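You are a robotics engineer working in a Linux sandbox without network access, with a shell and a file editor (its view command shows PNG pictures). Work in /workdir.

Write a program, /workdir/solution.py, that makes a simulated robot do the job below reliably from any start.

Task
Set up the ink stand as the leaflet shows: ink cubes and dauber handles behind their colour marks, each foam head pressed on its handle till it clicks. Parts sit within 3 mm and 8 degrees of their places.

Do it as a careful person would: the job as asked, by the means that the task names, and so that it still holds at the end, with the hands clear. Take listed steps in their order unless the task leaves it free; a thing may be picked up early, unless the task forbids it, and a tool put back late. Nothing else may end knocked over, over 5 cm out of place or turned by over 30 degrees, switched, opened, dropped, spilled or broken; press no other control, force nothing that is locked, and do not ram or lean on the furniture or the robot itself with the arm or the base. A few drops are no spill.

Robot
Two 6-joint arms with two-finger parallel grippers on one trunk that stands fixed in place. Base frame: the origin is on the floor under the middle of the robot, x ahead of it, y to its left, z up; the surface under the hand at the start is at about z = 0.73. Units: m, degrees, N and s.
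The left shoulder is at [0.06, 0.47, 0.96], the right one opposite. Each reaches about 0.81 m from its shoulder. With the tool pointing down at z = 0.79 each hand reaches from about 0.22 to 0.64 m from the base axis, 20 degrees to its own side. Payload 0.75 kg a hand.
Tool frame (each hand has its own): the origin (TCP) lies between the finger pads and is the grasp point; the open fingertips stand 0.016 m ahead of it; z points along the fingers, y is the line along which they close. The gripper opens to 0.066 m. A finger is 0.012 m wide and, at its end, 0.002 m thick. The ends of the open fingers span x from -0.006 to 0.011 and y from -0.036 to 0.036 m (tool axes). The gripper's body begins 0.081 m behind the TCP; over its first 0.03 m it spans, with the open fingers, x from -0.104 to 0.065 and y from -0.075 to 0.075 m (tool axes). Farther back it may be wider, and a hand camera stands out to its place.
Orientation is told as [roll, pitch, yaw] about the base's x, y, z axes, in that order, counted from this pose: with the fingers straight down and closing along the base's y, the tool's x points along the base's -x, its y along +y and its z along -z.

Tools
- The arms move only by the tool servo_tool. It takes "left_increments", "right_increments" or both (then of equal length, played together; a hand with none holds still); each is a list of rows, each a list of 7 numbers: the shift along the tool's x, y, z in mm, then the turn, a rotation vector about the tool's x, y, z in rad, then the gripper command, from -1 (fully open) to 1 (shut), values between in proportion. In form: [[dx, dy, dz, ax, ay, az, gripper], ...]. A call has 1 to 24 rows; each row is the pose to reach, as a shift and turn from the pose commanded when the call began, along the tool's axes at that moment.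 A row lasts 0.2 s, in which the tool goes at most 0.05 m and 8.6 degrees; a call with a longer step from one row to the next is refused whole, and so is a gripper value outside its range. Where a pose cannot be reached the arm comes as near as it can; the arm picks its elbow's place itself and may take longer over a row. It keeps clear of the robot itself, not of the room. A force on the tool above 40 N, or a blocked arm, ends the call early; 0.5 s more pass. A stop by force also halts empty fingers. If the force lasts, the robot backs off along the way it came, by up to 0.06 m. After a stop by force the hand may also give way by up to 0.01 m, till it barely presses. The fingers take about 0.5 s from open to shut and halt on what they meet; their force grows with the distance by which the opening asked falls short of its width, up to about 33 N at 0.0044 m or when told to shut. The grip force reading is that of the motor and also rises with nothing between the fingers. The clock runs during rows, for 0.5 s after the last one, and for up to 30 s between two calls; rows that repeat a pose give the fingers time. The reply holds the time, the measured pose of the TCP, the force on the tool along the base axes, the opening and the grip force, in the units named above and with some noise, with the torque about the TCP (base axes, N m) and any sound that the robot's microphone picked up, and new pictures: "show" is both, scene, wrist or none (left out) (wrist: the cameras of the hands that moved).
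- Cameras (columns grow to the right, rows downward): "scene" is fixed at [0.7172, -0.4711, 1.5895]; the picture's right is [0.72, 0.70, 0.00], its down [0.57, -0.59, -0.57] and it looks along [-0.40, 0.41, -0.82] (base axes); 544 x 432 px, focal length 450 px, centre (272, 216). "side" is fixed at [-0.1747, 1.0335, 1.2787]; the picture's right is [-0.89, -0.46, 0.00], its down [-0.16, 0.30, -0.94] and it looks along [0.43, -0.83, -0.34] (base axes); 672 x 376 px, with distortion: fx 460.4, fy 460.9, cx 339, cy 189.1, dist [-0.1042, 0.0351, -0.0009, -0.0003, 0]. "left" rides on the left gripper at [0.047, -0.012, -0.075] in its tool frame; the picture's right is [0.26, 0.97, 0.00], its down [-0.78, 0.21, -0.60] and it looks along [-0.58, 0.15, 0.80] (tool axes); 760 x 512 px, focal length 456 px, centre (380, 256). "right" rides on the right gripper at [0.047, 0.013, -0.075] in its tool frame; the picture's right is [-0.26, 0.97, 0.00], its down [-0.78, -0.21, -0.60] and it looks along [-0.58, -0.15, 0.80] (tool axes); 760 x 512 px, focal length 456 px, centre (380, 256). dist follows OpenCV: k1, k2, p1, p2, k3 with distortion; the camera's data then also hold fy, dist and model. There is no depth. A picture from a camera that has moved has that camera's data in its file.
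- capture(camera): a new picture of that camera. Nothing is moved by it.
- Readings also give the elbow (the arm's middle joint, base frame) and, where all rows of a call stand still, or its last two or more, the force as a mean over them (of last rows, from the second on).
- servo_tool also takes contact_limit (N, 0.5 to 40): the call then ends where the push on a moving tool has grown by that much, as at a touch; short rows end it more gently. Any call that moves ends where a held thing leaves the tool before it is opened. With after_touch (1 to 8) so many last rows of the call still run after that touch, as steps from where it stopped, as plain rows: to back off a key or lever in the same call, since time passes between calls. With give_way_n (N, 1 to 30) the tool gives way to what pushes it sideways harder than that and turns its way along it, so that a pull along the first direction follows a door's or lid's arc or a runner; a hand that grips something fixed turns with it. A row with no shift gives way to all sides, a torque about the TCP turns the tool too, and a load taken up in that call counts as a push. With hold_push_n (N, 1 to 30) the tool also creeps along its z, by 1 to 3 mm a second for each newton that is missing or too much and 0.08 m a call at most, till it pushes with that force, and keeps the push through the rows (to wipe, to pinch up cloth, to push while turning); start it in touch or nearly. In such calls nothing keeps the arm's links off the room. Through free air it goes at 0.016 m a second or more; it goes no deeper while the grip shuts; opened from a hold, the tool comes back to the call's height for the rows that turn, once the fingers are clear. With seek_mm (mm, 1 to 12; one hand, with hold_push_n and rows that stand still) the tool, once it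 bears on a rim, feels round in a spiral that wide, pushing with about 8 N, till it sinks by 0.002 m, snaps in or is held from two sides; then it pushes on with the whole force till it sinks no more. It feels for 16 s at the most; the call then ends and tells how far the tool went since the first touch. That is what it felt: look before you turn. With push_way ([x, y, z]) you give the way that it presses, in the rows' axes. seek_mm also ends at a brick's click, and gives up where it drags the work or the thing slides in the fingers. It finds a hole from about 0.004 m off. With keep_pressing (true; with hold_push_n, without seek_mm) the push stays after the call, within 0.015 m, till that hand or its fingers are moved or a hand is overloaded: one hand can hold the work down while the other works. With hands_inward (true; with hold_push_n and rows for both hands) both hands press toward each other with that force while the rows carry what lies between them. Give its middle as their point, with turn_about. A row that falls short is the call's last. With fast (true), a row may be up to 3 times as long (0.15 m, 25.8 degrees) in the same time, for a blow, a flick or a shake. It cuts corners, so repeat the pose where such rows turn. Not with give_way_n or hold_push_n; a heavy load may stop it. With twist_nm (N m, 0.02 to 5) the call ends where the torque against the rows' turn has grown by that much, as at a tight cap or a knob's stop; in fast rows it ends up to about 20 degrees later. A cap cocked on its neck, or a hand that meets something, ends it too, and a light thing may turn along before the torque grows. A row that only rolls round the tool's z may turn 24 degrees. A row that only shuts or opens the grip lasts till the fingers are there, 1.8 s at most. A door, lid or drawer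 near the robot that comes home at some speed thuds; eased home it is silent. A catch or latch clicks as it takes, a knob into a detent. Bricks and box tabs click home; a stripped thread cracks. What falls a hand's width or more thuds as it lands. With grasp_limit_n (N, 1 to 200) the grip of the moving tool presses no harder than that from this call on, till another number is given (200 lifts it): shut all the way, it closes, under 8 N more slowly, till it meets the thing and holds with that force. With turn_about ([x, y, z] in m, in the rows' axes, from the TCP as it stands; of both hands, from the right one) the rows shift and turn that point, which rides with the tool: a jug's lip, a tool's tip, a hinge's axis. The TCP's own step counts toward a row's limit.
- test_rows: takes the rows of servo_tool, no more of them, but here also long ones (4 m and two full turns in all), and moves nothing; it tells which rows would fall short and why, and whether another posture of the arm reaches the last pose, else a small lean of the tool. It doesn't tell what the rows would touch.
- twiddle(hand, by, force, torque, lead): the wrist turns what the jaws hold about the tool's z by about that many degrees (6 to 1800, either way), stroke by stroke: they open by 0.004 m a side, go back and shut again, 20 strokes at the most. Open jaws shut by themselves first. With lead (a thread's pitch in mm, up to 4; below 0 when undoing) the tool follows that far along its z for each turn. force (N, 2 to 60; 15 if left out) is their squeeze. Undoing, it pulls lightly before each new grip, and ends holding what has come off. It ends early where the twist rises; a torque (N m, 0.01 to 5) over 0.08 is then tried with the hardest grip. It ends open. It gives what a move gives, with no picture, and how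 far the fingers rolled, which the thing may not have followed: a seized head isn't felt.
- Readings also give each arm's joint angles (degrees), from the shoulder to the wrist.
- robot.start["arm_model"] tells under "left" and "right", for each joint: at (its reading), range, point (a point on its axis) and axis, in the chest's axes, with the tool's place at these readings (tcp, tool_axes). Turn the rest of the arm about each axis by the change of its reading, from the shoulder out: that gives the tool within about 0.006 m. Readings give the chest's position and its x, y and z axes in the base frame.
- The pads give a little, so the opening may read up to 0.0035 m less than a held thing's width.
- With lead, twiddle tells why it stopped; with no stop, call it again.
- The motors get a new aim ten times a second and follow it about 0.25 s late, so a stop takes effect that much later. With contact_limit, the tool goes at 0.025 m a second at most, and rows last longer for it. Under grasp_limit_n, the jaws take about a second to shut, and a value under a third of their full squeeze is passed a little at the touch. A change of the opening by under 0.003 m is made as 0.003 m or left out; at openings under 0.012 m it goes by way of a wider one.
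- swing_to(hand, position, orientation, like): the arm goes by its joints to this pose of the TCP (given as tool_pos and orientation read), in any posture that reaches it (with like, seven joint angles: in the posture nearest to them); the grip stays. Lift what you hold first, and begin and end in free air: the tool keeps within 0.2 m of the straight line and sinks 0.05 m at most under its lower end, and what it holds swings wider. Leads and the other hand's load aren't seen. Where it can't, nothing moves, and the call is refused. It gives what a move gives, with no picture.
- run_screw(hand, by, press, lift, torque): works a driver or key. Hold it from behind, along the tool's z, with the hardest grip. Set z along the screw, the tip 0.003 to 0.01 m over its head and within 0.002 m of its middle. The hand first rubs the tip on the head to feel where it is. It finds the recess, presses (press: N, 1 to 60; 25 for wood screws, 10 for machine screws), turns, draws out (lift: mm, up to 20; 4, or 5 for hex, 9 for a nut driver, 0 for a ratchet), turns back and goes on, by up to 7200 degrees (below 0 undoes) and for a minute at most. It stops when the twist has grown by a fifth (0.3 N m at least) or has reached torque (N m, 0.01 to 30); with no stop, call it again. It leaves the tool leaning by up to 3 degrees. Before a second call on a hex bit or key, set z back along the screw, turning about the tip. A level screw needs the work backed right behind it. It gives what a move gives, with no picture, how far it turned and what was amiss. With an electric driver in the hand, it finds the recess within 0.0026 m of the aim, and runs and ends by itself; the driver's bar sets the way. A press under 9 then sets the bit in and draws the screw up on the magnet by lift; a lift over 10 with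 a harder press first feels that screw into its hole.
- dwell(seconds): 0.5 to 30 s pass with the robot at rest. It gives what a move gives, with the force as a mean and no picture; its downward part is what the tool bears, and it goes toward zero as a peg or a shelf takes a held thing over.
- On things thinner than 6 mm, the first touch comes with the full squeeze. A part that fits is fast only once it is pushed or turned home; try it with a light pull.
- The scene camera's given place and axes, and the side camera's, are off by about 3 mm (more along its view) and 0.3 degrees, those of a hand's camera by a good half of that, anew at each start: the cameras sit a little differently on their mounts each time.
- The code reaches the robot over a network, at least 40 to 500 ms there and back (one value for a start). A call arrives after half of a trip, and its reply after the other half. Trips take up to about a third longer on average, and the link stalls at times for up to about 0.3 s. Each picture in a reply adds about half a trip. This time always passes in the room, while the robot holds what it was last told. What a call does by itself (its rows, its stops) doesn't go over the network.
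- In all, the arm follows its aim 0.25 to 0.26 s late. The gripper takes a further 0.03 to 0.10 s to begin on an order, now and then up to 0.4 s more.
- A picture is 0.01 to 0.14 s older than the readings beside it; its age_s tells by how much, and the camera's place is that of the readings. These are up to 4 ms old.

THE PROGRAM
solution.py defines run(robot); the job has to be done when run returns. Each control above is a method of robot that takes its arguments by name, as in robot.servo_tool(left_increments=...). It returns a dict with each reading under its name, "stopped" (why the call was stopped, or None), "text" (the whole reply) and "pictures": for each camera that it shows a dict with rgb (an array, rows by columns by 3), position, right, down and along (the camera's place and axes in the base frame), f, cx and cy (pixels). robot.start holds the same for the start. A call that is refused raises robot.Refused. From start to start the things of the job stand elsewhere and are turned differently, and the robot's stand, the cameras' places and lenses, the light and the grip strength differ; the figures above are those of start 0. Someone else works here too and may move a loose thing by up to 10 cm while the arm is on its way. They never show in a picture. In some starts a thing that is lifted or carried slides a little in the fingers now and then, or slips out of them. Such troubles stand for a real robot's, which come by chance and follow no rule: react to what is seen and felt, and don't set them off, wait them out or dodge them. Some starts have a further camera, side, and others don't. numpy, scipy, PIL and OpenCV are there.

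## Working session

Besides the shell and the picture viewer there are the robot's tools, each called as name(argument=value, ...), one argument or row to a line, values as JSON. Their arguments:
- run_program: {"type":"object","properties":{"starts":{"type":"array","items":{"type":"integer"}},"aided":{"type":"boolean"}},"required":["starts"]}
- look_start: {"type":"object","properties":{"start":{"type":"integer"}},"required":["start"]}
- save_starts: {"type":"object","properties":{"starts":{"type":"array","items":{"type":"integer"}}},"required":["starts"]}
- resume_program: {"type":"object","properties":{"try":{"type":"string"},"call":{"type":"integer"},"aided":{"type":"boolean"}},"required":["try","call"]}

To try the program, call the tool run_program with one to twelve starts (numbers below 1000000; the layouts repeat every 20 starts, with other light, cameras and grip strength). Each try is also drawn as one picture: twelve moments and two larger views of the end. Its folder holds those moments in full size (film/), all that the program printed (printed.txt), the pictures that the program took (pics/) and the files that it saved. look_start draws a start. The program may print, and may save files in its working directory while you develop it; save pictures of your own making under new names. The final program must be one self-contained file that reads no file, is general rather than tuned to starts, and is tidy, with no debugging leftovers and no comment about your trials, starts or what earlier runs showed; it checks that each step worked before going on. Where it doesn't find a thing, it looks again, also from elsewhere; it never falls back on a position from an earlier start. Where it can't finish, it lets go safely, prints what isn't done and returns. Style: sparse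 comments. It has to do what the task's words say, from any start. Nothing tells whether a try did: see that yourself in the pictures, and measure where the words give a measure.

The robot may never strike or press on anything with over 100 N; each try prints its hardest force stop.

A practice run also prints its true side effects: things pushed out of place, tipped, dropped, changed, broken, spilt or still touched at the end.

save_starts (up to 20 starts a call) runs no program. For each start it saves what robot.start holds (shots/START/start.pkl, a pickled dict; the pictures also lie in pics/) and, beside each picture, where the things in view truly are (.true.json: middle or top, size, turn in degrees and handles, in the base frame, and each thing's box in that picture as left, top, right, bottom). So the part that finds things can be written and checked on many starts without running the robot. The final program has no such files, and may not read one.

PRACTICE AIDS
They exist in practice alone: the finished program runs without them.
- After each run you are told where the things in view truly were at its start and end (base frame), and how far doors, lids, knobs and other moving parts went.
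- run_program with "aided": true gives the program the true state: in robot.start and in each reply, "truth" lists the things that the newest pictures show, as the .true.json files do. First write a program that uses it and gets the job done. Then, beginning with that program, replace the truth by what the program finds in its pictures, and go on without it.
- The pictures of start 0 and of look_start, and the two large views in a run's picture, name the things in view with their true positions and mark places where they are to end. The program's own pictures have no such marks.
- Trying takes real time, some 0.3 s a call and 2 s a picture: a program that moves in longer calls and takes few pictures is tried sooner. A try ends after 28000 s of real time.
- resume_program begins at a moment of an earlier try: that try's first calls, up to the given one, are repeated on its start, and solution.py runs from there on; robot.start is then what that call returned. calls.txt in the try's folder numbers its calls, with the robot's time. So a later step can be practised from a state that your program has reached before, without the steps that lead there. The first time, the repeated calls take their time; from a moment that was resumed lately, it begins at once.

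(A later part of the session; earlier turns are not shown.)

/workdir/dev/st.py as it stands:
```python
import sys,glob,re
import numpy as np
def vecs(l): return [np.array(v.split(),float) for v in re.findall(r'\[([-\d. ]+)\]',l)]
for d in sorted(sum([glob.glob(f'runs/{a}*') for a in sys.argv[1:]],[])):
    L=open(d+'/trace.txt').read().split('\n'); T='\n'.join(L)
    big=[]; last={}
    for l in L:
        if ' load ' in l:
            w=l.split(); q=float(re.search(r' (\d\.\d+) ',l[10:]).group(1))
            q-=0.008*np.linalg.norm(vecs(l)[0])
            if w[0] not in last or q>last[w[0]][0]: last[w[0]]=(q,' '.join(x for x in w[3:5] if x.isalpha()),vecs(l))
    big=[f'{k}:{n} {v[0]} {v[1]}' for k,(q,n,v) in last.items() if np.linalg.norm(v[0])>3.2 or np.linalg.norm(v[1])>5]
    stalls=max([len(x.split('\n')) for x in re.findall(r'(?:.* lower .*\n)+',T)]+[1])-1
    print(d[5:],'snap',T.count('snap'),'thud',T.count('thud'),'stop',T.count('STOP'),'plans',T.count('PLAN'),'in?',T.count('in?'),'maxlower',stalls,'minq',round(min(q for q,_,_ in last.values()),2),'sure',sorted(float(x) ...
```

run_program(
  starts=[13077,14078,15079,16060,17061,18062,19063,20064,21065,22066,23067,24068],
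)

```text
start 13077: the program ran to its end; ended at 873 s after 474 calls; force stops 0; side effects: none; picture: runs/026_start13077/film.png
truly, at the start (base frame, m): ink stand base middle [0.47, -0.038, 0.765], turned -88.0 degrees; dauber rail middle [0.311, -0.039, 0.745], turned -78.0 degrees; ink cube middle [0.311, 0.233, 0.75], turned -82.0 degrees; dauber handle middle [0.416, 0.168, 0.775], turned -88.0 degrees; ink cube middle [0.505, 0.302, 0.75], turned -82.0 degrees; dauber handle middle [0.512, 0.239, 0.775], turned -88.0 degrees; ink cube middle [0.319, 0.299, 0.75], turned -94.0 degrees; dauber handle middle [0.327, 0.166, 0.775], turned -88.0 degrees; ink cube middle [0.427, -0.317, 0.75], turned -80.0 degrees; dauber handle middle [0.521, -0.379, 0.775], turned -88.0 degrees; ink cube middle [0.529, -0.312, 0.75], turned -101.0 degrees; dauber handle middle [0.333, -0.314, 0.775], turned -88.0 degrees; ink cube middle [0.337, -0.381, 0.75], turned -94.0 degrees; dauber handle middle [0.428, -0.379, 0.775], turned -88.0 degrees; foam head middle [0.515, 0.17, 0.751], turned -88.0 degrees; foam head middle [0.406, 0.235, 0.751], turned -88.0 degrees
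truly, at the end (base frame, m): ink stand base middle [0.47, -0.038, 0.765], turned -88.0 degrees; dauber rail middle [0.505, -0.037, 0.781], turned -88.0 degrees; ink cube middle [0.443, 0.076, 0.768], turned -89.0 degrees; dauber handle middle [0.503, 0.078, 0.793], turned -84.0 degrees; ink cube middle [0.444, 0.03, 0.768], turned -89.0 degrees; dauber handle middle [0.503, 0.033, 0.793], turned -97.0 degrees; ink cube middle [0.445, -0.015, 0.768], turned -88.0 degrees; dauber handle middle [0.505, -0.014, 0.793], turned -78.0 degrees; ink cube middle [0.447, -0.061, 0.768], turned -88.0 degrees; dauber handle middle [0.506, -0.061, 0.793], turned -74.0 degrees; ink cube middle [0.448, -0.107, 0.768], turned -88.0 degrees; dauber handle middle [0.508, -0.106, 0.793], turned -79.0 degrees; ink cube middle [0.45, -0.153, 0.768], turned -88.0 degrees; dauber handle middle [0.509, -0.152, 0.793], turned -80.0 degrees; foam head middle [0.503, 0.078, 0.835], turned -65.0 degrees; foam head middle [0.503, 0.033, 0.835], turned -122.0 degrees
The ink stand is set up.

start 14078: the program ran to its end; ended at 318 s after 152 calls; force stops 0; side effects: none; picture: runs/026_start14078/film.png
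truly, at the start (base frame, m): ink stand base middle [0.43, -0.02, 0.765], turned -90.0 degrees; dauber rail middle [0.262, -0.031, 0.745], turned -98.0 degrees; ink cube middle [0.279, 0.256, 0.75], turned -83.0 degrees; dauber handle middle [0.382, 0.188, 0.775], turned -90.0 degrees; ink cube middle [0.474, 0.319, 0.75], turned -83.0 degrees; dauber handle middle [0.48, 0.256, 0.775], turned -90.0 degrees; ink cube middle [0.289, 0.321, 0.75], turned -95.0 degrees; dauber handle middle [0.293, 0.189, 0.775], turned -90.0 degrees; ink cube middle [0.379, -0.298, 0.75], turned -82.0 degrees; dauber handle middle [0.471, -0.362, 0.775], turned -90.0 degrees; ink cube middle [0.481, -0.295, 0.75], turned -103.0 degrees; dauber handle middle [0.3, -0.309, 0.775], turned 143.0 degrees; ink cube middle [0.288, -0.359, 0.75], turned -95.0 degrees; dauber handle middle [0.379, -0.359, 0.775], turned -90.0 degrees; foam head middle [0.479, 0.201, 0.751], turned 122.0 degrees; foam head middle [0.355, 0.239, 0.751], turned 94.0 degrees
truly, at the end (base frame, m): ink stand base middle [0.43, -0.02, 0.765], turned -90.0 degrees; dauber rail middle [0.262, -0.031, 0.745], turned -98.0 degrees; ink cube middle [0.406, 0.094, 0.768], turned -90.0 degrees; dauber handle middle [0.382, 0.188, 0.775], turned -90.0 degrees; ink cube middle [0.407, 0.049, 0.768], turned -90.0 degrees; dauber handle middle [0.48, 0.256, 0.775], turned -90.0 degrees; ink cube middle [0.406, 0.003, 0.768], turned -90.0 degrees; dauber handle middle [0.293, 0.189, 0.775], turned -90.0 degrees; ink cube middle [0.407, -0.042, 0.768], turned -90.0 degrees; dauber handle middle [0.471, -0.362, 0.775], turned -90.0 degrees; ink cube middle [0.406, -0.089, 0.768], turned -90.0 degrees; dauber handle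 middle [0.3, -0.309, 0.775], turned 143.0 degrees; ink cube middle [0.407, -0.135, 0.768], turned -90.0 degrees; dauber handle middle [0.379, -0.359, 0.775], turned -90.0 degrees; foam head middle [0.479, 0.201, 0.751], turned 122.0 degrees; foam head middle [0.355, 0.239, 0.751], turned 94.0 degrees
no way to take the rail to its place
no way to take the rail to its place
no way to take the rail to its place
Not done: rail, red handle, orange handle, yellow handle, green handle, blue handle, purple handle, red head, orange head, yellow head, green head, blue head, purple head

start 15079: the program ran to its end; ended at 903 s after 496 calls; force stops 0; side effects: none; picture: runs/026_start15079/film.png
truly, at the start (base frame, m): ink stand base middle [0.475, -0.033, 0.765], turned -89.0 degrees; dauber rail middle [0.34, -0.035, 0.745], turned -89.0 degrees; ink cube middle [0.319, 0.24, 0.75], turned -82.0 degrees; dauber handle middle [0.424, 0.174, 0.775], turned -89.0 degrees; ink cube middle [0.514, 0.307, 0.75], turned -82.0 degrees; dauber handle middle [0.52, 0.244, 0.775], turned -89.0 degrees; ink cube middle [0.328, 0.306, 0.75], turned -95.0 degrees; dauber handle middle [0.334, 0.173, 0.775], turned -89.0 degrees; ink cube middle [0.428, -0.312, 0.75], turned -81.0 degrees; dauber handle middle [0.522, -0.374, 0.775], turned -89.0 degrees; ink cube middle [0.531, -0.307, 0.75], turned -102.0 degrees; dauber handle middle [0.335, -0.308, 0.775], turned -89.0 degrees; ink cube middle [0.339, -0.374, 0.75], turned -94.0 degrees; dauber handle middle [0.429, -0.373, 0.775], turned -89.0 degrees; foam head middle [0.541, 0.159, 0.751], turned -10.0 degrees; foam head middle [0.414, 0.241, 0.751], turned -89.0 degrees
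truly, at the end (base frame, m): ink stand base middle [0.475, -0.033, 0.765], turned -89.0 degrees; dauber rail middle [0.511, -0.033, 0.781], turned -89.0 degrees; ink cube middle [0.449, 0.081, 0.768], turned -89.0 degrees; dauber handle middle [0.508, 0.083, 0.793], turned -96.0 degrees; ink cube middle [0.45, 0.035, 0.768], turned -90.0 degrees; dauber handle middle [0.509, 0.037, 0.793], turned -115.0 degrees; ink cube middle [0.451, -0.01, 0.768], turned -89.0 degrees; dauber handle middle [0.511, -0.009, 0.793], turned -134.0 degrees; ink cube middle [0.451, -0.057, 0.768], turned -89.0 degrees; dauber handle middle [0.511, -0.056, 0.793], turned -61.0 degrees; ink cube middle [0.452, -0.102, 0.768], turned -89.0 degrees; dauber handle middle [0.513, -0.101, 0.793], turned -68.0 degrees; ink cube middle [0.453, -0.148, 0.768], turned -89.0 degrees; dauber handle middle [0.513, -0.148, 0.793], turned -81.0 degrees; foam head middle [0.508, 0.083, 0.835], turned 9.0 degrees; foam head middle [0.509, 0.037, 0.835], turned -113.0 degrees
the green head cannot be put there as it is held
The ink stand is set up.

start 16060: the program ran to its end; ended at 896 s after 446 calls; force stops 0; side effects: none; picture: runs/026_start16060/film.png
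truly, at the start (base frame, m): ink stand base middle [0.48, -0.02, 0.765], turned -90.0 degrees; dauber rail middle [0.324, -0.023, 0.745], turned -114.0 degrees; ink cube middle [0.329, 0.256, 0.75], turned -83.0 degrees; dauber handle middle [0.432, 0.188, 0.775], turned -90.0 degrees; ink cube middle [0.524, 0.319, 0.75], turned -83.0 degrees; dauber handle middle [0.53, 0.256, 0.775], turned -90.0 degrees; ink cube middle [0.339, 0.321, 0.75], turned -95.0 degrees; dauber handle middle [0.343, 0.189, 0.775], turned -90.0 degrees; ink cube middle [0.429, -0.298, 0.75], turned -82.0 degrees; dauber handle middle [0.521, -0.362, 0.775], turned -90.0 degrees; ink cube middle [0.531, -0.295, 0.75], turned -103.0 degrees; dauber handle middle [0.336, -0.292, 0.775], turned -90.0 degrees; ink cube middle [0.338, -0.359, 0.75], turned -95.0 degrees; dauber handle middle [0.429, -0.359, 0.775], turned -90.0 degrees; foam head middle [0.531, 0.187, 0.751], turned -90.0 degrees; foam head middle [0.424, 0.255, 0.751], turned -90.0 degrees
truly, at the end (base frame, m): ink stand base middle [0.48, -0.02, 0.765], turned -90.0 degrees; dauber rail middle [0.516, -0.02, 0.781], turned -90.0 degrees; ink cube middle [0.456, 0.095, 0.768], turned -90.0 degrees; dauber handle middle [0.516, 0.095, 0.793], turned -96.0 degrees; ink cube middle [0.456, 0.049, 0.768], turned -90.0 degrees; dauber handle middle [0.516, 0.05, 0.793], turned -118.0 degrees; ink cube middle [0.456, 0.004, 0.768], turned -90.0 degrees; dauber handle middle [0.516, 0.003, 0.793], turned -83.0 degrees; ink cube middle [0.456, -0.043, 0.768], turned -90.0 degrees; dauber handle middle [0.516, -0.043, 0.793], turned -65.0 degrees; ink cube middle [0.457, -0.088, 0.768], turned -90.0 degrees; dauber handle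 middle [0.515, -0.089, 0.793], turned -81.0 degrees; ink cube middle [0.456, -0.135, 0.768], turned -90.0 degrees; dauber handle middle [0.515, -0.135, 0.793], turned -69.0 degrees; foam head middle [0.516, 0.095, 0.835], turned -67.0 degrees; foam head middle [0.516, 0.05, 0.835], turned -110.0 degrees
The ink stand is set up.

start 17061: the program ran to its end; ended at 1064 s after 533 calls; force stops 0; side effects: none; picture: runs/026_start17061/film.png
truly, at the start (base frame, m): ink stand base middle [0.58, -0.12, 0.765], turned -90.0 degrees; dauber rail middle [0.445, -0.12, 0.745], turned -90.0 degrees; ink cube middle [0.429, 0.156, 0.75], turned -83.0 degrees; dauber handle middle [0.532, 0.088, 0.775], turned -90.0 degrees; ink cube middle [0.624, 0.219, 0.75], turned -83.0 degrees; dauber handle middle [0.63, 0.156, 0.775], turned -90.0 degrees; ink cube middle [0.439, 0.221, 0.75], turned -95.0 degrees; dauber handle middle [0.443, 0.089, 0.775], turned -90.0 degrees; ink cube middle [0.529, -0.398, 0.75], turned -82.0 degrees; dauber handle middle [0.621, -0.462, 0.775], turned -90.0 degrees; ink cube middle [0.631, -0.395, 0.75], turned -103.0 degrees; dauber handle middle [0.436, -0.392, 0.775], turned -90.0 degrees; ink cube middle [0.424, -0.459, 0.75], turned -19.0 degrees; dauber handle middle [0.529, -0.459, 0.775], turned -90.0 degrees; foam head middle [0.631, 0.087, 0.751], turned -90.0 degrees; foam head middle [0.524, 0.155, 0.751], turned -90.0 degrees
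truly, at the end (base frame, m): ink stand base middle [0.556, -0.124, 0.765], turned -91.0 degrees; dauber rail middle [0.592, -0.125, 0.781], turned -91.0 degrees; ink cube middle [0.535, -0.008, 0.768], turned -91.0 degrees; dauber handle middle [0.594, -0.009, 0.793], turned -121.0 degrees; ink cube middle [0.534, -0.055, 0.768], turned -91.0 degrees; dauber handle middle [0.593, -0.056, 0.793], turned -131.0 degrees; ink cube middle [0.533, -0.1, 0.768], turned 179.0 degrees; dauber handle middle [0.592, -0.102, 0.793], turned -97.0 degrees; ink cube middle [0.531, -0.146, 0.768], turned -91.0 degrees; dauber handle middle [0.591, -0.148, 0.793], turned -82.0 degrees; ink cube middle [0.531, -0.192, 0.768], turned -91.0 degrees; dauber handle middle [0.591, -0.194, 0.793], turned -72.0 degrees; ink cube middle [0.53, -0.238, 0.768], turned -1.0 degrees; dauber handle middle [0.589, -0.24, 0.793], turned -67.0 degrees; foam head middle [0.594, -0.009, 0.835], turned -102.0 degrees; foam head middle [0.593, -0.056, 0.835], turned -131.0 degrees
The ink stand is set up.

start 18062: the program ran to its end; ended at 873 s after 454 calls; force stops 0; side effects: none; picture: runs/026_start18062/film.png
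truly, at the start (base frame, m): ink stand base middle [0.425, -0.028, 0.765], turned -90.0 degrees; dauber rail middle [0.29, -0.028, 0.745], turned -90.0 degrees; ink cube middle [0.274, 0.248, 0.75], turned -83.0 degrees; dauber handle middle [0.378, 0.18, 0.775], turned -90.0 degrees; ink cube middle [0.47, 0.311, 0.75], turned -83.0 degrees; dauber handle middle [0.475, 0.248, 0.775], turned -90.0 degrees; ink cube middle [0.284, 0.313, 0.75], turned -95.0 degrees; dauber handle middle [0.288, 0.18, 0.775], turned -90.0 degrees; ink cube middle [0.374, -0.306, 0.75], turned -82.0 degrees; dauber handle middle [0.467, -0.37, 0.775], turned -90.0 degrees; ink cube middle [0.477, -0.303, 0.75], turned -103.0 degrees; dauber handle middle [0.281, -0.3, 0.775], turned -90.0 degrees; ink cube middle [0.283, -0.367, 0.75], turned -95.0 degrees; dauber handle middle [0.374, -0.367, 0.775], turned -90.0 degrees; foam head middle [0.476, 0.179, 0.751], turned -90.0 degrees; foam head middle [0.369, 0.247, 0.751], turned -90.0 degrees
truly, at the end (base frame, m): ink stand base middle [0.425, -0.028, 0.765], turned -90.0 degrees; dauber rail middle [0.461, -0.028, 0.781], turned -90.0 degrees; ink cube middle [0.402, 0.086, 0.768], turned -90.0 degrees; dauber handle middle [0.461, 0.088, 0.793], turned -82.0 degrees; ink cube middle [0.402, 0.04, 0.768], turned -90.0 degrees; dauber handle middle [0.461, 0.041, 0.793], turned -102.0 degrees; ink cube middle [0.401, -0.005, 0.768], turned -90.0 degrees; dauber handle middle [0.462, -0.005, 0.793], turned -97.0 degrees; ink cube middle [0.401, -0.051, 0.768], turned -90.0 degrees; dauber handle middle [0.461, -0.052, 0.793], turned -65.0 degrees; ink cube middle [0.402, -0.097, 0.768], turned -90.0 degrees; dauber handle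 middle [0.462, -0.097, 0.793], turned -89.0 degrees; ink cube middle [0.402, -0.142, 0.768], turned -90.0 degrees; dauber handle middle [0.462, -0.143, 0.793], turned -85.0 degrees; foam head middle [0.461, 0.088, 0.835], turned -85.0 degrees; foam head middle [0.461, 0.041, 0.835], turned -91.0 degrees
the red cube is not where it was
The ink stand is set up.

start 19063: the program ran to its end; ended at 1121 s after 583 calls; force stops 0; side effects: none; picture: runs/026_start19063/film.png
truly, at the start (base frame, m): ink stand base middle [0.404, -0.037, 0.765], turned 96.0 degrees; dauber rail middle [0.292, -0.034, 0.745], turned -89.0 degrees; ink cube middle [0.272, 0.242, 0.75], turned -83.0 degrees; dauber handle middle [0.377, 0.175, 0.775], turned -89.0 degrees; ink cube middle [0.467, 0.308, 0.75], turned -83.0 degrees; dauber handle middle [0.473, 0.244, 0.775], turned -89.0 degrees; ink cube middle [0.282, 0.307, 0.75], turned -95.0 degrees; dauber handle middle [0.287, 0.175, 0.775], turned -89.0 degrees; ink cube middle [0.378, -0.31, 0.75], turned -81.0 degrees; dauber handle middle [0.472, -0.373, 0.775], turned -89.0 degrees; ink cube middle [0.481, -0.307, 0.75], turned -102.0 degrees; dauber handle middle [0.285, -0.306, 0.775], turned -89.0 degrees; ink cube middle [0.288, -0.372, 0.75], turned -95.0 degrees; dauber handle middle [0.379, -0.372, 0.775], turned -89.0 degrees; foam head middle [0.475, 0.175, 0.751], turned -89.0 degrees; foam head middle [0.367, 0.243, 0.751], turned -89.0 degrees
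truly, at the end (base frame, m): ink stand base middle [0.404, -0.037, 0.765], turned 96.0 degrees; dauber rail middle [0.368, -0.041, 0.781], turned -84.0 degrees; ink cube middle [0.439, -0.149, 0.768], turned -84.0 degrees; dauber handle middle [0.379, -0.155, 0.793], turned -77.0 degrees; ink cube middle [0.434, -0.104, 0.768], turned -84.0 degrees; dauber handle middle [0.374, -0.109, 0.793], turned -114.0 degrees; ink cube middle [0.43, -0.057, 0.768], turned -84.0 degrees; dauber handle middle [0.37, -0.063, 0.793], turned -90.0 degrees; ink cube middle [0.426, -0.012, 0.768], turned -84.0 degrees; dauber handle middle [0.365, -0.018, 0.793], turned -75.0 degrees; ink cube middle [0.421, 0.034, 0.768], turned -85.0 degrees; dauber handle middle [0.362, 0.028, 0.793], turned -78.0 degrees; ink cube middle [0.417, 0.079, 0.768], turned -85.0 degrees; dauber handle middle [0.357, 0.074, 0.793], turned -53.0 degrees; foam head middle [0.379, -0.155, 0.835], turned 92.0 degrees; foam head middle [0.374, -0.109, 0.835], turned -71.0 degrees
the red head is not where it was
The ink stand is set up.

start 20064: the program ran to its end; ended at 1062 s after 524 calls; force stops 0; side effects: none; picture: runs/026_start20064/film.png
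truly, at the start (base frame, m): ink stand base middle [0.524, -0.127, 0.765], turned -89.0 degrees; dauber rail middle [0.389, -0.129, 0.745], turned -89.0 degrees; ink cube middle [0.375, 0.139, 0.75], turned -23.0 degrees; dauber handle middle [0.473, 0.08, 0.775], turned -89.0 degrees; ink cube middle [0.563, 0.213, 0.75], turned -83.0 degrees; dauber handle middle [0.569, 0.15, 0.775], turned -89.0 degrees; ink cube middle [0.378, 0.212, 0.75], turned -95.0 degrees; dauber handle middle [0.383, 0.08, 0.775], turned -89.0 degrees; ink cube middle [0.476, -0.405, 0.75], turned -81.0 degrees; dauber handle middle [0.57, -0.468, 0.775], turned -89.0 degrees; ink cube middle [0.579, -0.401, 0.75], turned -102.0 degrees; dauber handle middle [0.383, -0.401, 0.775], turned -89.0 degrees; ink cube middle [0.386, -0.468, 0.75], turned -94.0 degrees; dauber handle middle [0.477, -0.467, 0.775], turned -89.0 degrees; foam head middle [0.587, 0.09, 0.751], turned -61.0 degrees; foam head middle [0.464, 0.148, 0.751], turned -89.0 degrees
truly, at the end (base frame, m): ink stand base middle [0.524, -0.127, 0.765], turned -89.0 degrees; dauber rail middle [0.559, -0.127, 0.781], turned -89.0 degrees; ink cube middle [0.499, -0.013, 0.768], turned -89.0 degrees; dauber handle middle [0.558, -0.011, 0.793], turned -96.0 degrees; ink cube middle [0.498, -0.059, 0.768], turned -89.0 degrees; dauber handle middle [0.559, -0.058, 0.793], turned -80.0 degrees; ink cube middle [0.499, -0.104, 0.768], turned -89.0 degrees; dauber handle middle [0.559, -0.103, 0.793], turned -104.0 degrees; ink cube middle [0.5, -0.15, 0.768], turned -89.0 degrees; dauber handle middle [0.559, -0.149, 0.793], turned -63.0 degrees; ink cube middle [0.5, -0.197, 0.768], turned -89.0 degrees; dauber handle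 middle [0.56, -0.196, 0.793], turned -59.0 degrees; ink cube middle [0.502, -0.243, 0.768], turned -89.0 degrees; dauber handle middle [0.561, -0.242, 0.793], turned -58.0 degrees; foam head middle [0.558, -0.011, 0.835], turned -62.0 degrees; foam head middle [0.559, -0.058, 0.835], turned -104.0 degrees
The ink stand is set up.

start 21065: the program ran to its end; ended at 1129 s after 558 calls; force stops 0; side effects: none; picture: runs/026_start21065/film.png
truly, at the start (base frame, m): ink stand base middle [0.531, -0.019, 0.765], turned -90.0 degrees; dauber rail middle [0.396, -0.019, 0.745], turned -90.0 degrees; ink cube middle [0.38, 0.257, 0.75], turned -83.0 degrees; dauber handle middle [0.484, 0.189, 0.775], turned -90.0 degrees; ink cube middle [0.576, 0.32, 0.75], turned -83.0 degrees; dauber handle middle [0.581, 0.257, 0.775], turned -90.0 degrees; ink cube middle [0.391, 0.323, 0.75], turned -96.0 degrees; dauber handle middle [0.394, 0.19, 0.775], turned -90.0 degrees; ink cube middle [0.48, -0.296, 0.75], turned -82.0 degrees; dauber handle middle [0.572, -0.361, 0.775], turned -90.0 degrees; ink cube middle [0.582, -0.294, 0.75], turned -103.0 degrees; dauber handle middle [0.387, -0.291, 0.775], turned -90.0 degrees; ink cube middle [0.389, -0.357, 0.75], turned -95.0 degrees; dauber handle middle [0.48, -0.358, 0.775], turned -90.0 degrees; foam head middle [0.583, 0.188, 0.751], turned -90.0 degrees; foam head middle [0.463, 0.24, 0.751], turned -168.0 degrees
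truly, at the end (base frame, m): ink stand base middle [0.513, -0.035, 0.765], turned -90.0 degrees; dauber rail middle [0.55, -0.034, 0.781], turned -90.0 degrees; ink cube middle [0.49, 0.08, 0.768], turned -91.0 degrees; dauber handle middle [0.55, 0.08, 0.793], turned -83.0 degrees; ink cube middle [0.49, 0.034, 0.768], turned -90.0 degrees; dauber handle middle [0.55, 0.034, 0.793], turned -136.0 degrees; ink cube middle [0.49, -0.011, 0.768], turned -90.0 degrees; dauber handle middle [0.55, -0.011, 0.793], turned -81.0 degrees; ink cube middle [0.49, -0.057, 0.768], turned -90.0 degrees; dauber handle middle [0.55, -0.058, 0.793], turned -88.0 degrees; ink cube middle [0.489, -0.103, 0.768], turned -91.0 degrees; dauber handle middle [0.549, -0.104, 0.793], turned -77.0 degrees; ink cube middle [0.489, -0.149, 0.768], turned -90.0 degrees; dauber handle middle [0.549, -0.15, 0.793], turned -83.0 degrees; foam head middle [0.55, 0.08, 0.835], turned -94.0 degrees; foam head middle [0.55, 0.034, 0.835], turned 175.0 degrees
the green cube is not where it was
The ink stand is set up.

start 22066: the program ran to its end; ended at 761 s after 443 calls; force stops 0; side effects: none; picture: runs/026_start22066/film.png
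truly, at the start (base frame, m): ink stand base middle [0.48, -0.02, 0.765], turned -90.0 degrees; dauber rail middle [0.345, -0.02, 0.745], turned -90.0 degrees; ink cube middle [0.329, 0.256, 0.75], turned -83.0 degrees; dauber handle middle [0.432, 0.188, 0.775], turned -90.0 degrees; ink cube middle [0.524, 0.319, 0.75], turned -83.0 degrees; dauber handle middle [0.53, 0.256, 0.775], turned -90.0 degrees; ink cube middle [0.339, 0.321, 0.75], turned -95.0 degrees; dauber handle middle [0.343, 0.189, 0.775], turned -90.0 degrees; ink cube middle [0.429, -0.298, 0.75], turned -82.0 degrees; dauber handle middle [0.521, -0.362, 0.775], turned -90.0 degrees; ink cube middle [0.531, -0.295, 0.75], turned -103.0 degrees; dauber handle middle [0.336, -0.292, 0.775], turned -90.0 degrees; ink cube middle [0.338, -0.359, 0.75], turned -95.0 degrees; dauber handle middle [0.429, -0.359, 0.775], turned -90.0 degrees; foam head middle [0.531, 0.187, 0.751], turned -90.0 degrees; foam head middle [0.424, 0.255, 0.751], turned -90.0 degrees
truly, at the end (base frame, m): ink stand base middle [0.48, -0.02, 0.765], turned -90.0 degrees; dauber rail middle [0.516, -0.02, 0.781], turned -90.0 degrees; ink cube middle [0.456, 0.095, 0.768], turned -90.0 degrees; dauber handle middle [0.516, 0.095, 0.793], turned -84.0 degrees; ink cube middle [0.457, 0.048, 0.768], turned -90.0 degrees; dauber handle middle [0.516, 0.049, 0.793], turned -109.0 degrees; ink cube middle [0.457, 0.002, 0.768], turned -90.0 degrees; dauber handle middle [0.517, 0.002, 0.793], turned -80.0 degrees; ink cube middle [0.457, -0.042, 0.768], turned -90.0 degrees; dauber handle middle [0.516, -0.044, 0.793], turned -62.0 degrees; ink cube middle [0.456, -0.088, 0.768], turned -90.0 degrees; dauber handle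 middle [0.516, -0.09, 0.793], turned -81.0 degrees; ink cube middle [0.456, -0.135, 0.768], turned -90.0 degrees; dauber handle middle [0.517, -0.135, 0.793], turned -77.0 degrees; foam head middle [0.516, 0.095, 0.835], turned -70.0 degrees; foam head middle [0.516, 0.049, 0.835], turned -121.0 degrees
The ink stand is set up.

start 23067: the program ran to its end; ended at 1026 s after 525 calls; force stops 0; side effects: none; picture: runs/026_start23067/film.png
truly, at the start (base frame, m): ink stand base middle [0.58, -0.02, 0.765], turned -90.0 degrees; dauber rail middle [0.445, -0.02, 0.745], turned -90.0 degrees; ink cube middle [0.429, 0.256, 0.75], turned -83.0 degrees; dauber handle middle [0.532, 0.188, 0.775], turned -90.0 degrees; ink cube middle [0.624, 0.319, 0.75], turned -83.0 degrees; dauber handle middle [0.63, 0.256, 0.775], turned -90.0 degrees; ink cube middle [0.439, 0.321, 0.75], turned -95.0 degrees; dauber handle middle [0.443, 0.189, 0.775], turned -90.0 degrees; ink cube middle [0.529, -0.298, 0.75], turned -82.0 degrees; dauber handle middle [0.621, -0.362, 0.775], turned -90.0 degrees; ink cube middle [0.631, -0.295, 0.75], turned -103.0 degrees; dauber handle middle [0.436, -0.292, 0.775], turned -90.0 degrees; ink cube middle [0.438, -0.359, 0.75], turned -95.0 degrees; dauber handle middle [0.529, -0.359, 0.775], turned -90.0 degrees; foam head middle [0.631, 0.187, 0.751], turned -90.0 degrees; foam head middle [0.524, 0.255, 0.751], turned -90.0 degrees
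truly, at the end (base frame, m): ink stand base middle [0.544, -0.026, 0.765], turned -95.0 degrees; dauber rail middle [0.58, -0.029, 0.781], turned -95.0 degrees; ink cube middle [0.531, 0.091, 0.768], turned -95.0 degrees; dauber handle middle [0.59, 0.085, 0.793], turned -89.0 degrees; ink cube middle [0.526, 0.046, 0.768], turned -95.0 degrees; dauber handle middle [0.586, 0.04, 0.793], turned -76.0 degrees; ink cube middle [0.523, -0.001, 0.768], turned -95.0 degrees; dauber handle middle [0.582, -0.006, 0.793], turned -96.0 degrees; ink cube middle [0.519, -0.046, 0.768], turned -95.0 degrees; dauber handle middle [0.577, -0.053, 0.793], turned -65.0 degrees; ink cube middle [0.515, -0.092, 0.768], turned -95.0 degrees; dauber handle middle [0.573, -0.098, 0.793], turned -75.0 degrees; ink cube middle [0.51, -0.137, 0.768], turned -95.0 degrees; dauber handle middle [0.569, -0.144, 0.793], turned -70.0 degrees; foam head middle [0.59, 0.085, 0.835], turned -99.0 degrees; foam head middle [0.586, 0.04, 0.835], turned -103.0 degrees
The ink stand is set up.

start 24068: the program ran to its end; ended at 964 s after 494 calls; force stops 0; side effects: none; picture: runs/026_start24068/film.png
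truly, at the start (base frame, m): ink stand base middle [0.53, -0.02, 0.765], turned -90.0 degrees; dauber rail middle [0.395, -0.02, 0.745], turned -90.0 degrees; ink cube middle [0.379, 0.256, 0.75], turned -83.0 degrees; dauber handle middle [0.482, 0.188, 0.775], turned -90.0 degrees; ink cube middle [0.574, 0.319, 0.75], turned -83.0 degrees; dauber handle middle [0.58, 0.256, 0.775], turned -90.0 degrees; ink cube middle [0.389, 0.321, 0.75], turned -95.0 degrees; dauber handle middle [0.393, 0.189, 0.775], turned -90.0 degrees; ink cube middle [0.479, -0.298, 0.75], turned -82.0 degrees; dauber handle middle [0.571, -0.362, 0.775], turned -90.0 degrees; ink cube middle [0.581, -0.295, 0.75], turned -103.0 degrees; dauber handle middle [0.386, -0.292, 0.775], turned -90.0 degrees; ink cube middle [0.388, -0.359, 0.75], turned -95.0 degrees; dauber handle middle [0.479, -0.359, 0.775], turned -90.0 degrees; foam head middle [0.581, 0.187, 0.751], turned -90.0 degrees; foam head middle [0.474, 0.255, 0.751], turned -90.0 degrees
truly, at the end (base frame, m): ink stand base middle [0.499, -0.029, 0.765], turned -93.0 degrees; dauber rail middle [0.535, -0.032, 0.781], turned -93.0 degrees; ink cube middle [0.482, 0.087, 0.768], turned -93.0 degrees; dauber handle middle [0.541, 0.084, 0.793], turned -99.0 degrees; ink cube middle [0.479, 0.041, 0.768], turned -93.0 degrees; dauber handle middle [0.539, 0.038, 0.793], turned -110.0 degrees; ink cube middle [0.477, -0.006, 0.768], turned -93.0 degrees; dauber handle middle [0.536, -0.009, 0.793], turned -91.0 degrees; ink cube middle [0.474, -0.051, 0.768], turned -92.0 degrees; dauber handle middle [0.534, -0.054, 0.793], turned -73.0 degrees; ink cube middle [0.472, -0.097, 0.768], turned -93.0 degrees; dauber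 handle middle [0.532, -0.1, 0.793], turned -87.0 degrees; ink cube middle [0.47, -0.143, 0.768], turned -93.0 degrees; dauber handle middle [0.529, -0.146, 0.793], turned -86.0 degrees; foam head middle [0.541, 0.084, 0.835], turned -85.0 degrees; foam head middle [0.539, 0.038, 0.835], turned -116.0 degrees
The ink stand is set up.
```

```bash
cd /workdir && python dev/st.py 026 | cut -c1-330; head -30 runs/026_start14078/trace.txt | cut -c1-260; cat dev/d2.py
```

```text
026_start13077 snap 6 thud 0 stop 0 plans 20 in? 19 maxlower 5 minq 0.68 sure [0.45, 0.54, 0.54] | [] ['39:rail [1.4 0.4 3.8] [-0.   3.6 -0. ]']
026_start14078 snap 0 thud 0 stop 0 plans 6 in? 6 maxlower 2 minq 0.7 sure [0.5, 0.57, 0.58] | [] []
026_start15079 snap 6 thud 0 stop 0 plans 22 in? 19 maxlower 6 minq 0.62 sure [0.4, 0.41, 0.51] | ['254 the green head cannot be put there as it is held'] ['151:blue handle [0.1 0.2 3.2] [-0.1 -0.2  0. ]', '254:green head [-2.2  0.2  5.2] [-0.4 -7.6  0.1]']
026_start16060 snap 6 thud 0 stop 0 plans 19 in? 19 maxlower 6 minq 0.62 sure [0.5, 0.53, 0.53] | [] []
026_start17061 snap 6 thud 0 stop 0 plans 25 in? 19 maxlower 6 minq 0.68 sure [-0.15, 0.45, 0.53] | [] []
026_start18062 snap 6 thud 0 stop 0 plans 20 in? 19 maxlower 9 minq 0.7 sure [-0.25, -0.15, -0.09] | ['321 the red cube is not where it was'] []
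026_start19063 snap 6 thud 0 stop 0 plans 28 in? 19 maxlower 5 minq 0.64 sure [-0.15, 0.37, 0.46] | ['191 the red head is not where it was'] []
026_start20064 snap 6 thud 0 stop 0 plans 24 in? 19 maxlower 7 minq 0.69 sure [0.48, 0.52, 0.53] | [] []
026_start21065 snap 6 thud 0 stop 0 plans 25 in? 19 maxlower 6 minq 0.62 sure [-0.15, 0.43, 0.47] | ['441 the green cube is not where it was'] ['297:green head [0.3 0.1 4. ] [ 0.2 -1.2 -0.1]', '431:yellow cube [ 0.2 -0.2  4.1] [-0.1  2.7 -0.5]']
026_start22066 snap 6 thud 0 stop 0 plans 19 in? 19 maxlower 5 minq 0.67 sure [0.49, 0.5, 0.52] | [] []
026_start23067 snap 6 thud 0 stop 0 plans 24 in? 19 maxlower 6 minq 0.62 sure [0.44, 0.48, 0.49] | [] ['487:purple cube [0.8 0.4 3.6] [-0.2  2.4  0.2]']
026_start24068 snap 6 thud 0 stop 0 plans 21 in? 19 maxlower 6 minq 0.6 sure [0.42, 0.53, 0.54] | [] []
   2    2   way right hand height 270.0 room 20.0
   3    4   way left hand height 210.0 room 20.0
   5    6   way left hand height 210.0 room 20.0
   7   10   way left hand height 210.0 room 20.0
   9   13   way left hand height 210.0 room 20.0
  11   16   way left hand height 210.0 room 20.0
  13   20   way left hand height 210.0 room 20.0
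  15   27   way left hand height 212.8 room 20.0
  16   30   way right hand height 210.0 room 20.0
  18   33   way right hand height 210.0 room 20.0
  20   36   way right hand height 210.0 room 20.0
  22   39   way right hand height 209.8 room 20.0
  24   42   way right hand height 210.0 room 20.0
  26   46   way right hand height 210.0 room 20.0
  28   79 missing [('handle', 5)]
  28   80   way right hand height 209.5 room 20.0
  30   86   base 0.78 [ 0.   0.1 -0.1] [0.  0.  0.1] 2
  30   86 survey base:410,0 rail:242,-11 red cube:259,276 green cube:359,-278 orange handle:460,276 yellow handle:273,209 blue cube:462,-275 red handle:363,208 yellow cube:269,341 blue handle:280,-289 purple cube:268,-339 purple head:262,-207 orange cube:455,3
  30   86 checkpoint 30
  30   87 effort 0
  30  131 checkpoint 30
  30  172 checkpoint 30
  30  214 checkpoint 30
  30  215 PLAN red cube left hand 2.33 tilt -8.0 [ 3.9  0.  27.7] 54.0 to [386.1 115.4  18. ]
  30  215   way right hand height 210.7 room 20.0
  32  230   way left hand height 99.7 room 20.0
  34  233 target red cube 0.82 165 [-0.1 -0.1 -0. ] True
  35  234   settle [ 0.4 -0.   1.5] [-0.1 -0.1  0.2]
  36  235   settle [-0.1 -1.3  0.2] [-0.2 -0.  -0.3]
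  37  236   settle [1.1 0.8 0. ] [ 0.2 -0.1  0.1]
exec(open('dev/lib.py').read())
np.set_printoptions(legacy='1.25')
def hd(T): return int(np.arctan2(-T[0,1],T[1,1])/DEG)
def txt(p,shape):
    s=max(p.hand.stretch(T) for T in (p.start@p.grasp,shifted(p.start@p.grasp,EZ*0.04),shifted(p.end@p.grasp,EZ*(HOLDS[shape].entry*MM+0.015))))
    return f"{p.hand.side[0]}{p.cost:.1f}/t{angle(-EZ,p.grasp[:3,2])/DEG:.0f}/{s*1e3:.0f}" if p.cost>2 or s>0.59 else '.'
for run in sys.argv[1:]:
    job=state(run); S=job.scene; H=job.hands; out=[]; t0=time.time(); job.misses=collections.Counter()
    for shape,colour in [(RAIL,None)]+list(itertools.product((HANDLE,HEAD,CUBE),range(6))):
        if shape is RAIL or (shape,colour)==(HANDLE,0):
            d=plan_drag(H,S)
            if d: out.append('drag'+str(mm((d.end-d.start)[:2,3]).astype(int))+txt(d,BASE)); S.move_base(d.end)
        t=S.get(shape,colour)
        if colour==0: out.append('|')
        if t is None: out.append('missing'); continue
        p=plan_step(H,S,t,{}); s=''
        if p and p.end[2,3]<0.001:
            s='['+txt(p,shape)+']'; t.T=p.end; p=plan_step(H,S,t,{})
        out.append(s+('--' if p is None else txt(p,shape))+('AGAIN' if p and p.end[2,3]<0.001 else ''))
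        t.T,t.seated=S.place_of(t),True
    print(run[-2:],'%.0fs'%(time.time()-t0),' '.join(out))
```

View /workdir/runs/026_start14078/film.png

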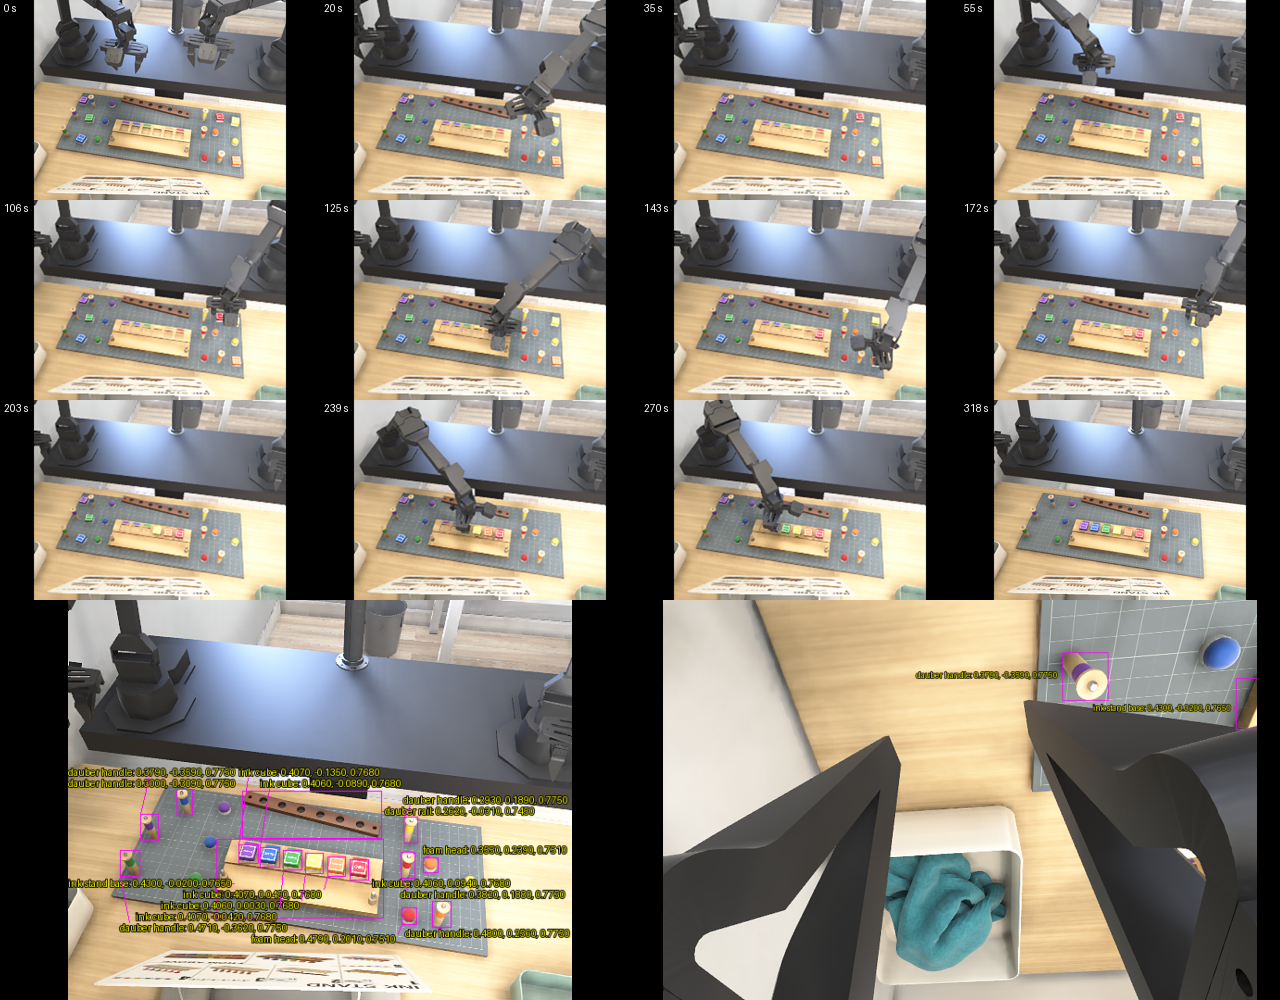

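```bash
cd /workdir && python - <<'E'
import cv2,numpy as np
a=cv2.imread('shots/18/pics/000_scene.png') if cv2.imread('shots/18/pics/000_scene.png') is not None else None
import glob; print(glob.glob('shots/18/pics/*')); print(glob.glob('shots/0/pics/*'))
E
ls shots; grep -h survey runs/02[2-6]*/trace.txt | awk '{print $4}' | paste -sd' '
```

```text
['shots/18/pics/000_scene.png', 'shots/18/pics/000_left.json', 'shots/18/pics/000_left.png', 'shots/18/pics/000_side.true.json', 'shots/18/pics/000_scene.json', 'shots/18/pics/000_scene.true.json', 'shots/18/pics/000_right.true.json', 'shots/18/pics/000_right.png', 'shots/18/pics/000_left.true.json', 'shots/18/pics/000_side.json', 'shots/18/pics/000_right.json', 'shots/18/pics/000_side.png']
['shots/0/pics/000_scene.png', 'shots/0/pics/000_left.json', 'shots/0/pics/000_left.png', 'shots/0/pics/000_side.true.json', 'shots/0/pics/000_scene.json', 'shots/0/pics/000_scene.true.json', 'shots/0/pics/000_right.true.json', 'shots/0/pics/000_right.png', 'shots/0/pics/000_left.true.json', 'shots/0/pics/000_side.json', 'shots/0/pics/000_right.json', 'shots/0/pics/000_side.png']
0
1
10
11
12
13
14
15
16
17
18
19
2
3
4
5
6
7
8
9
base:470,-20 base:590,-100 base:430,-20 base:408,-25 base:510,-120 base:530,-20 base:470,-20 base:530,-20 base:430,-80 base:470,-120 base:510,-40 base:490,-40 base:490,-60 base:550,0 base:430,-20 base:510,0 base:430,-20 base:470,-40 base:430,-20 base:590,-100 base:408,-25 base:510,-140 base:550,-20 base:590,-20 base:430,-40 base:470,-20 base:430,-20 base:410,-40 base:510,0 base:430,-40 base:510,-40 base:410,-40 base:490,-20 base:430,-40 base:490,-20 base:530,-20 base:430,-80 base:490,-80 base:530,-20 base:470,-120 base:470,-40 base:410,0 base:490,-20 base:470,-20 base:590,-100 base:430,-20 base:408,-25 base:510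,-140 base:530,-20 base:470,-20 base:590,-20 base:530,-20
```

```bash
cd /workdir && python - <<'E'
import cv2,numpy as np
ims=[]
for s in (18,0):
    a=cv2.resize(cv2.imread(f'shots/{s}/pics/000_scene.png'),None,fx=1.6,fy=1.6,interpolation=cv2.INTER_CUBIC); b=cv2.resize(cv2.imread(f'shots/{s}/pics/000_side.png'),None,fx=1.6,fy=1.6,interpolation=cv2.INTER_CUBIC)
    b=cv2.copyMakeBorder(b,0,a.shape[0]-b.shape[0],0,0,0)
    ims.append(np.hstack([a,b]))
cv2.imwrite('v/a.png',np.vstack(ims))
E
```

```text
(no output)
```

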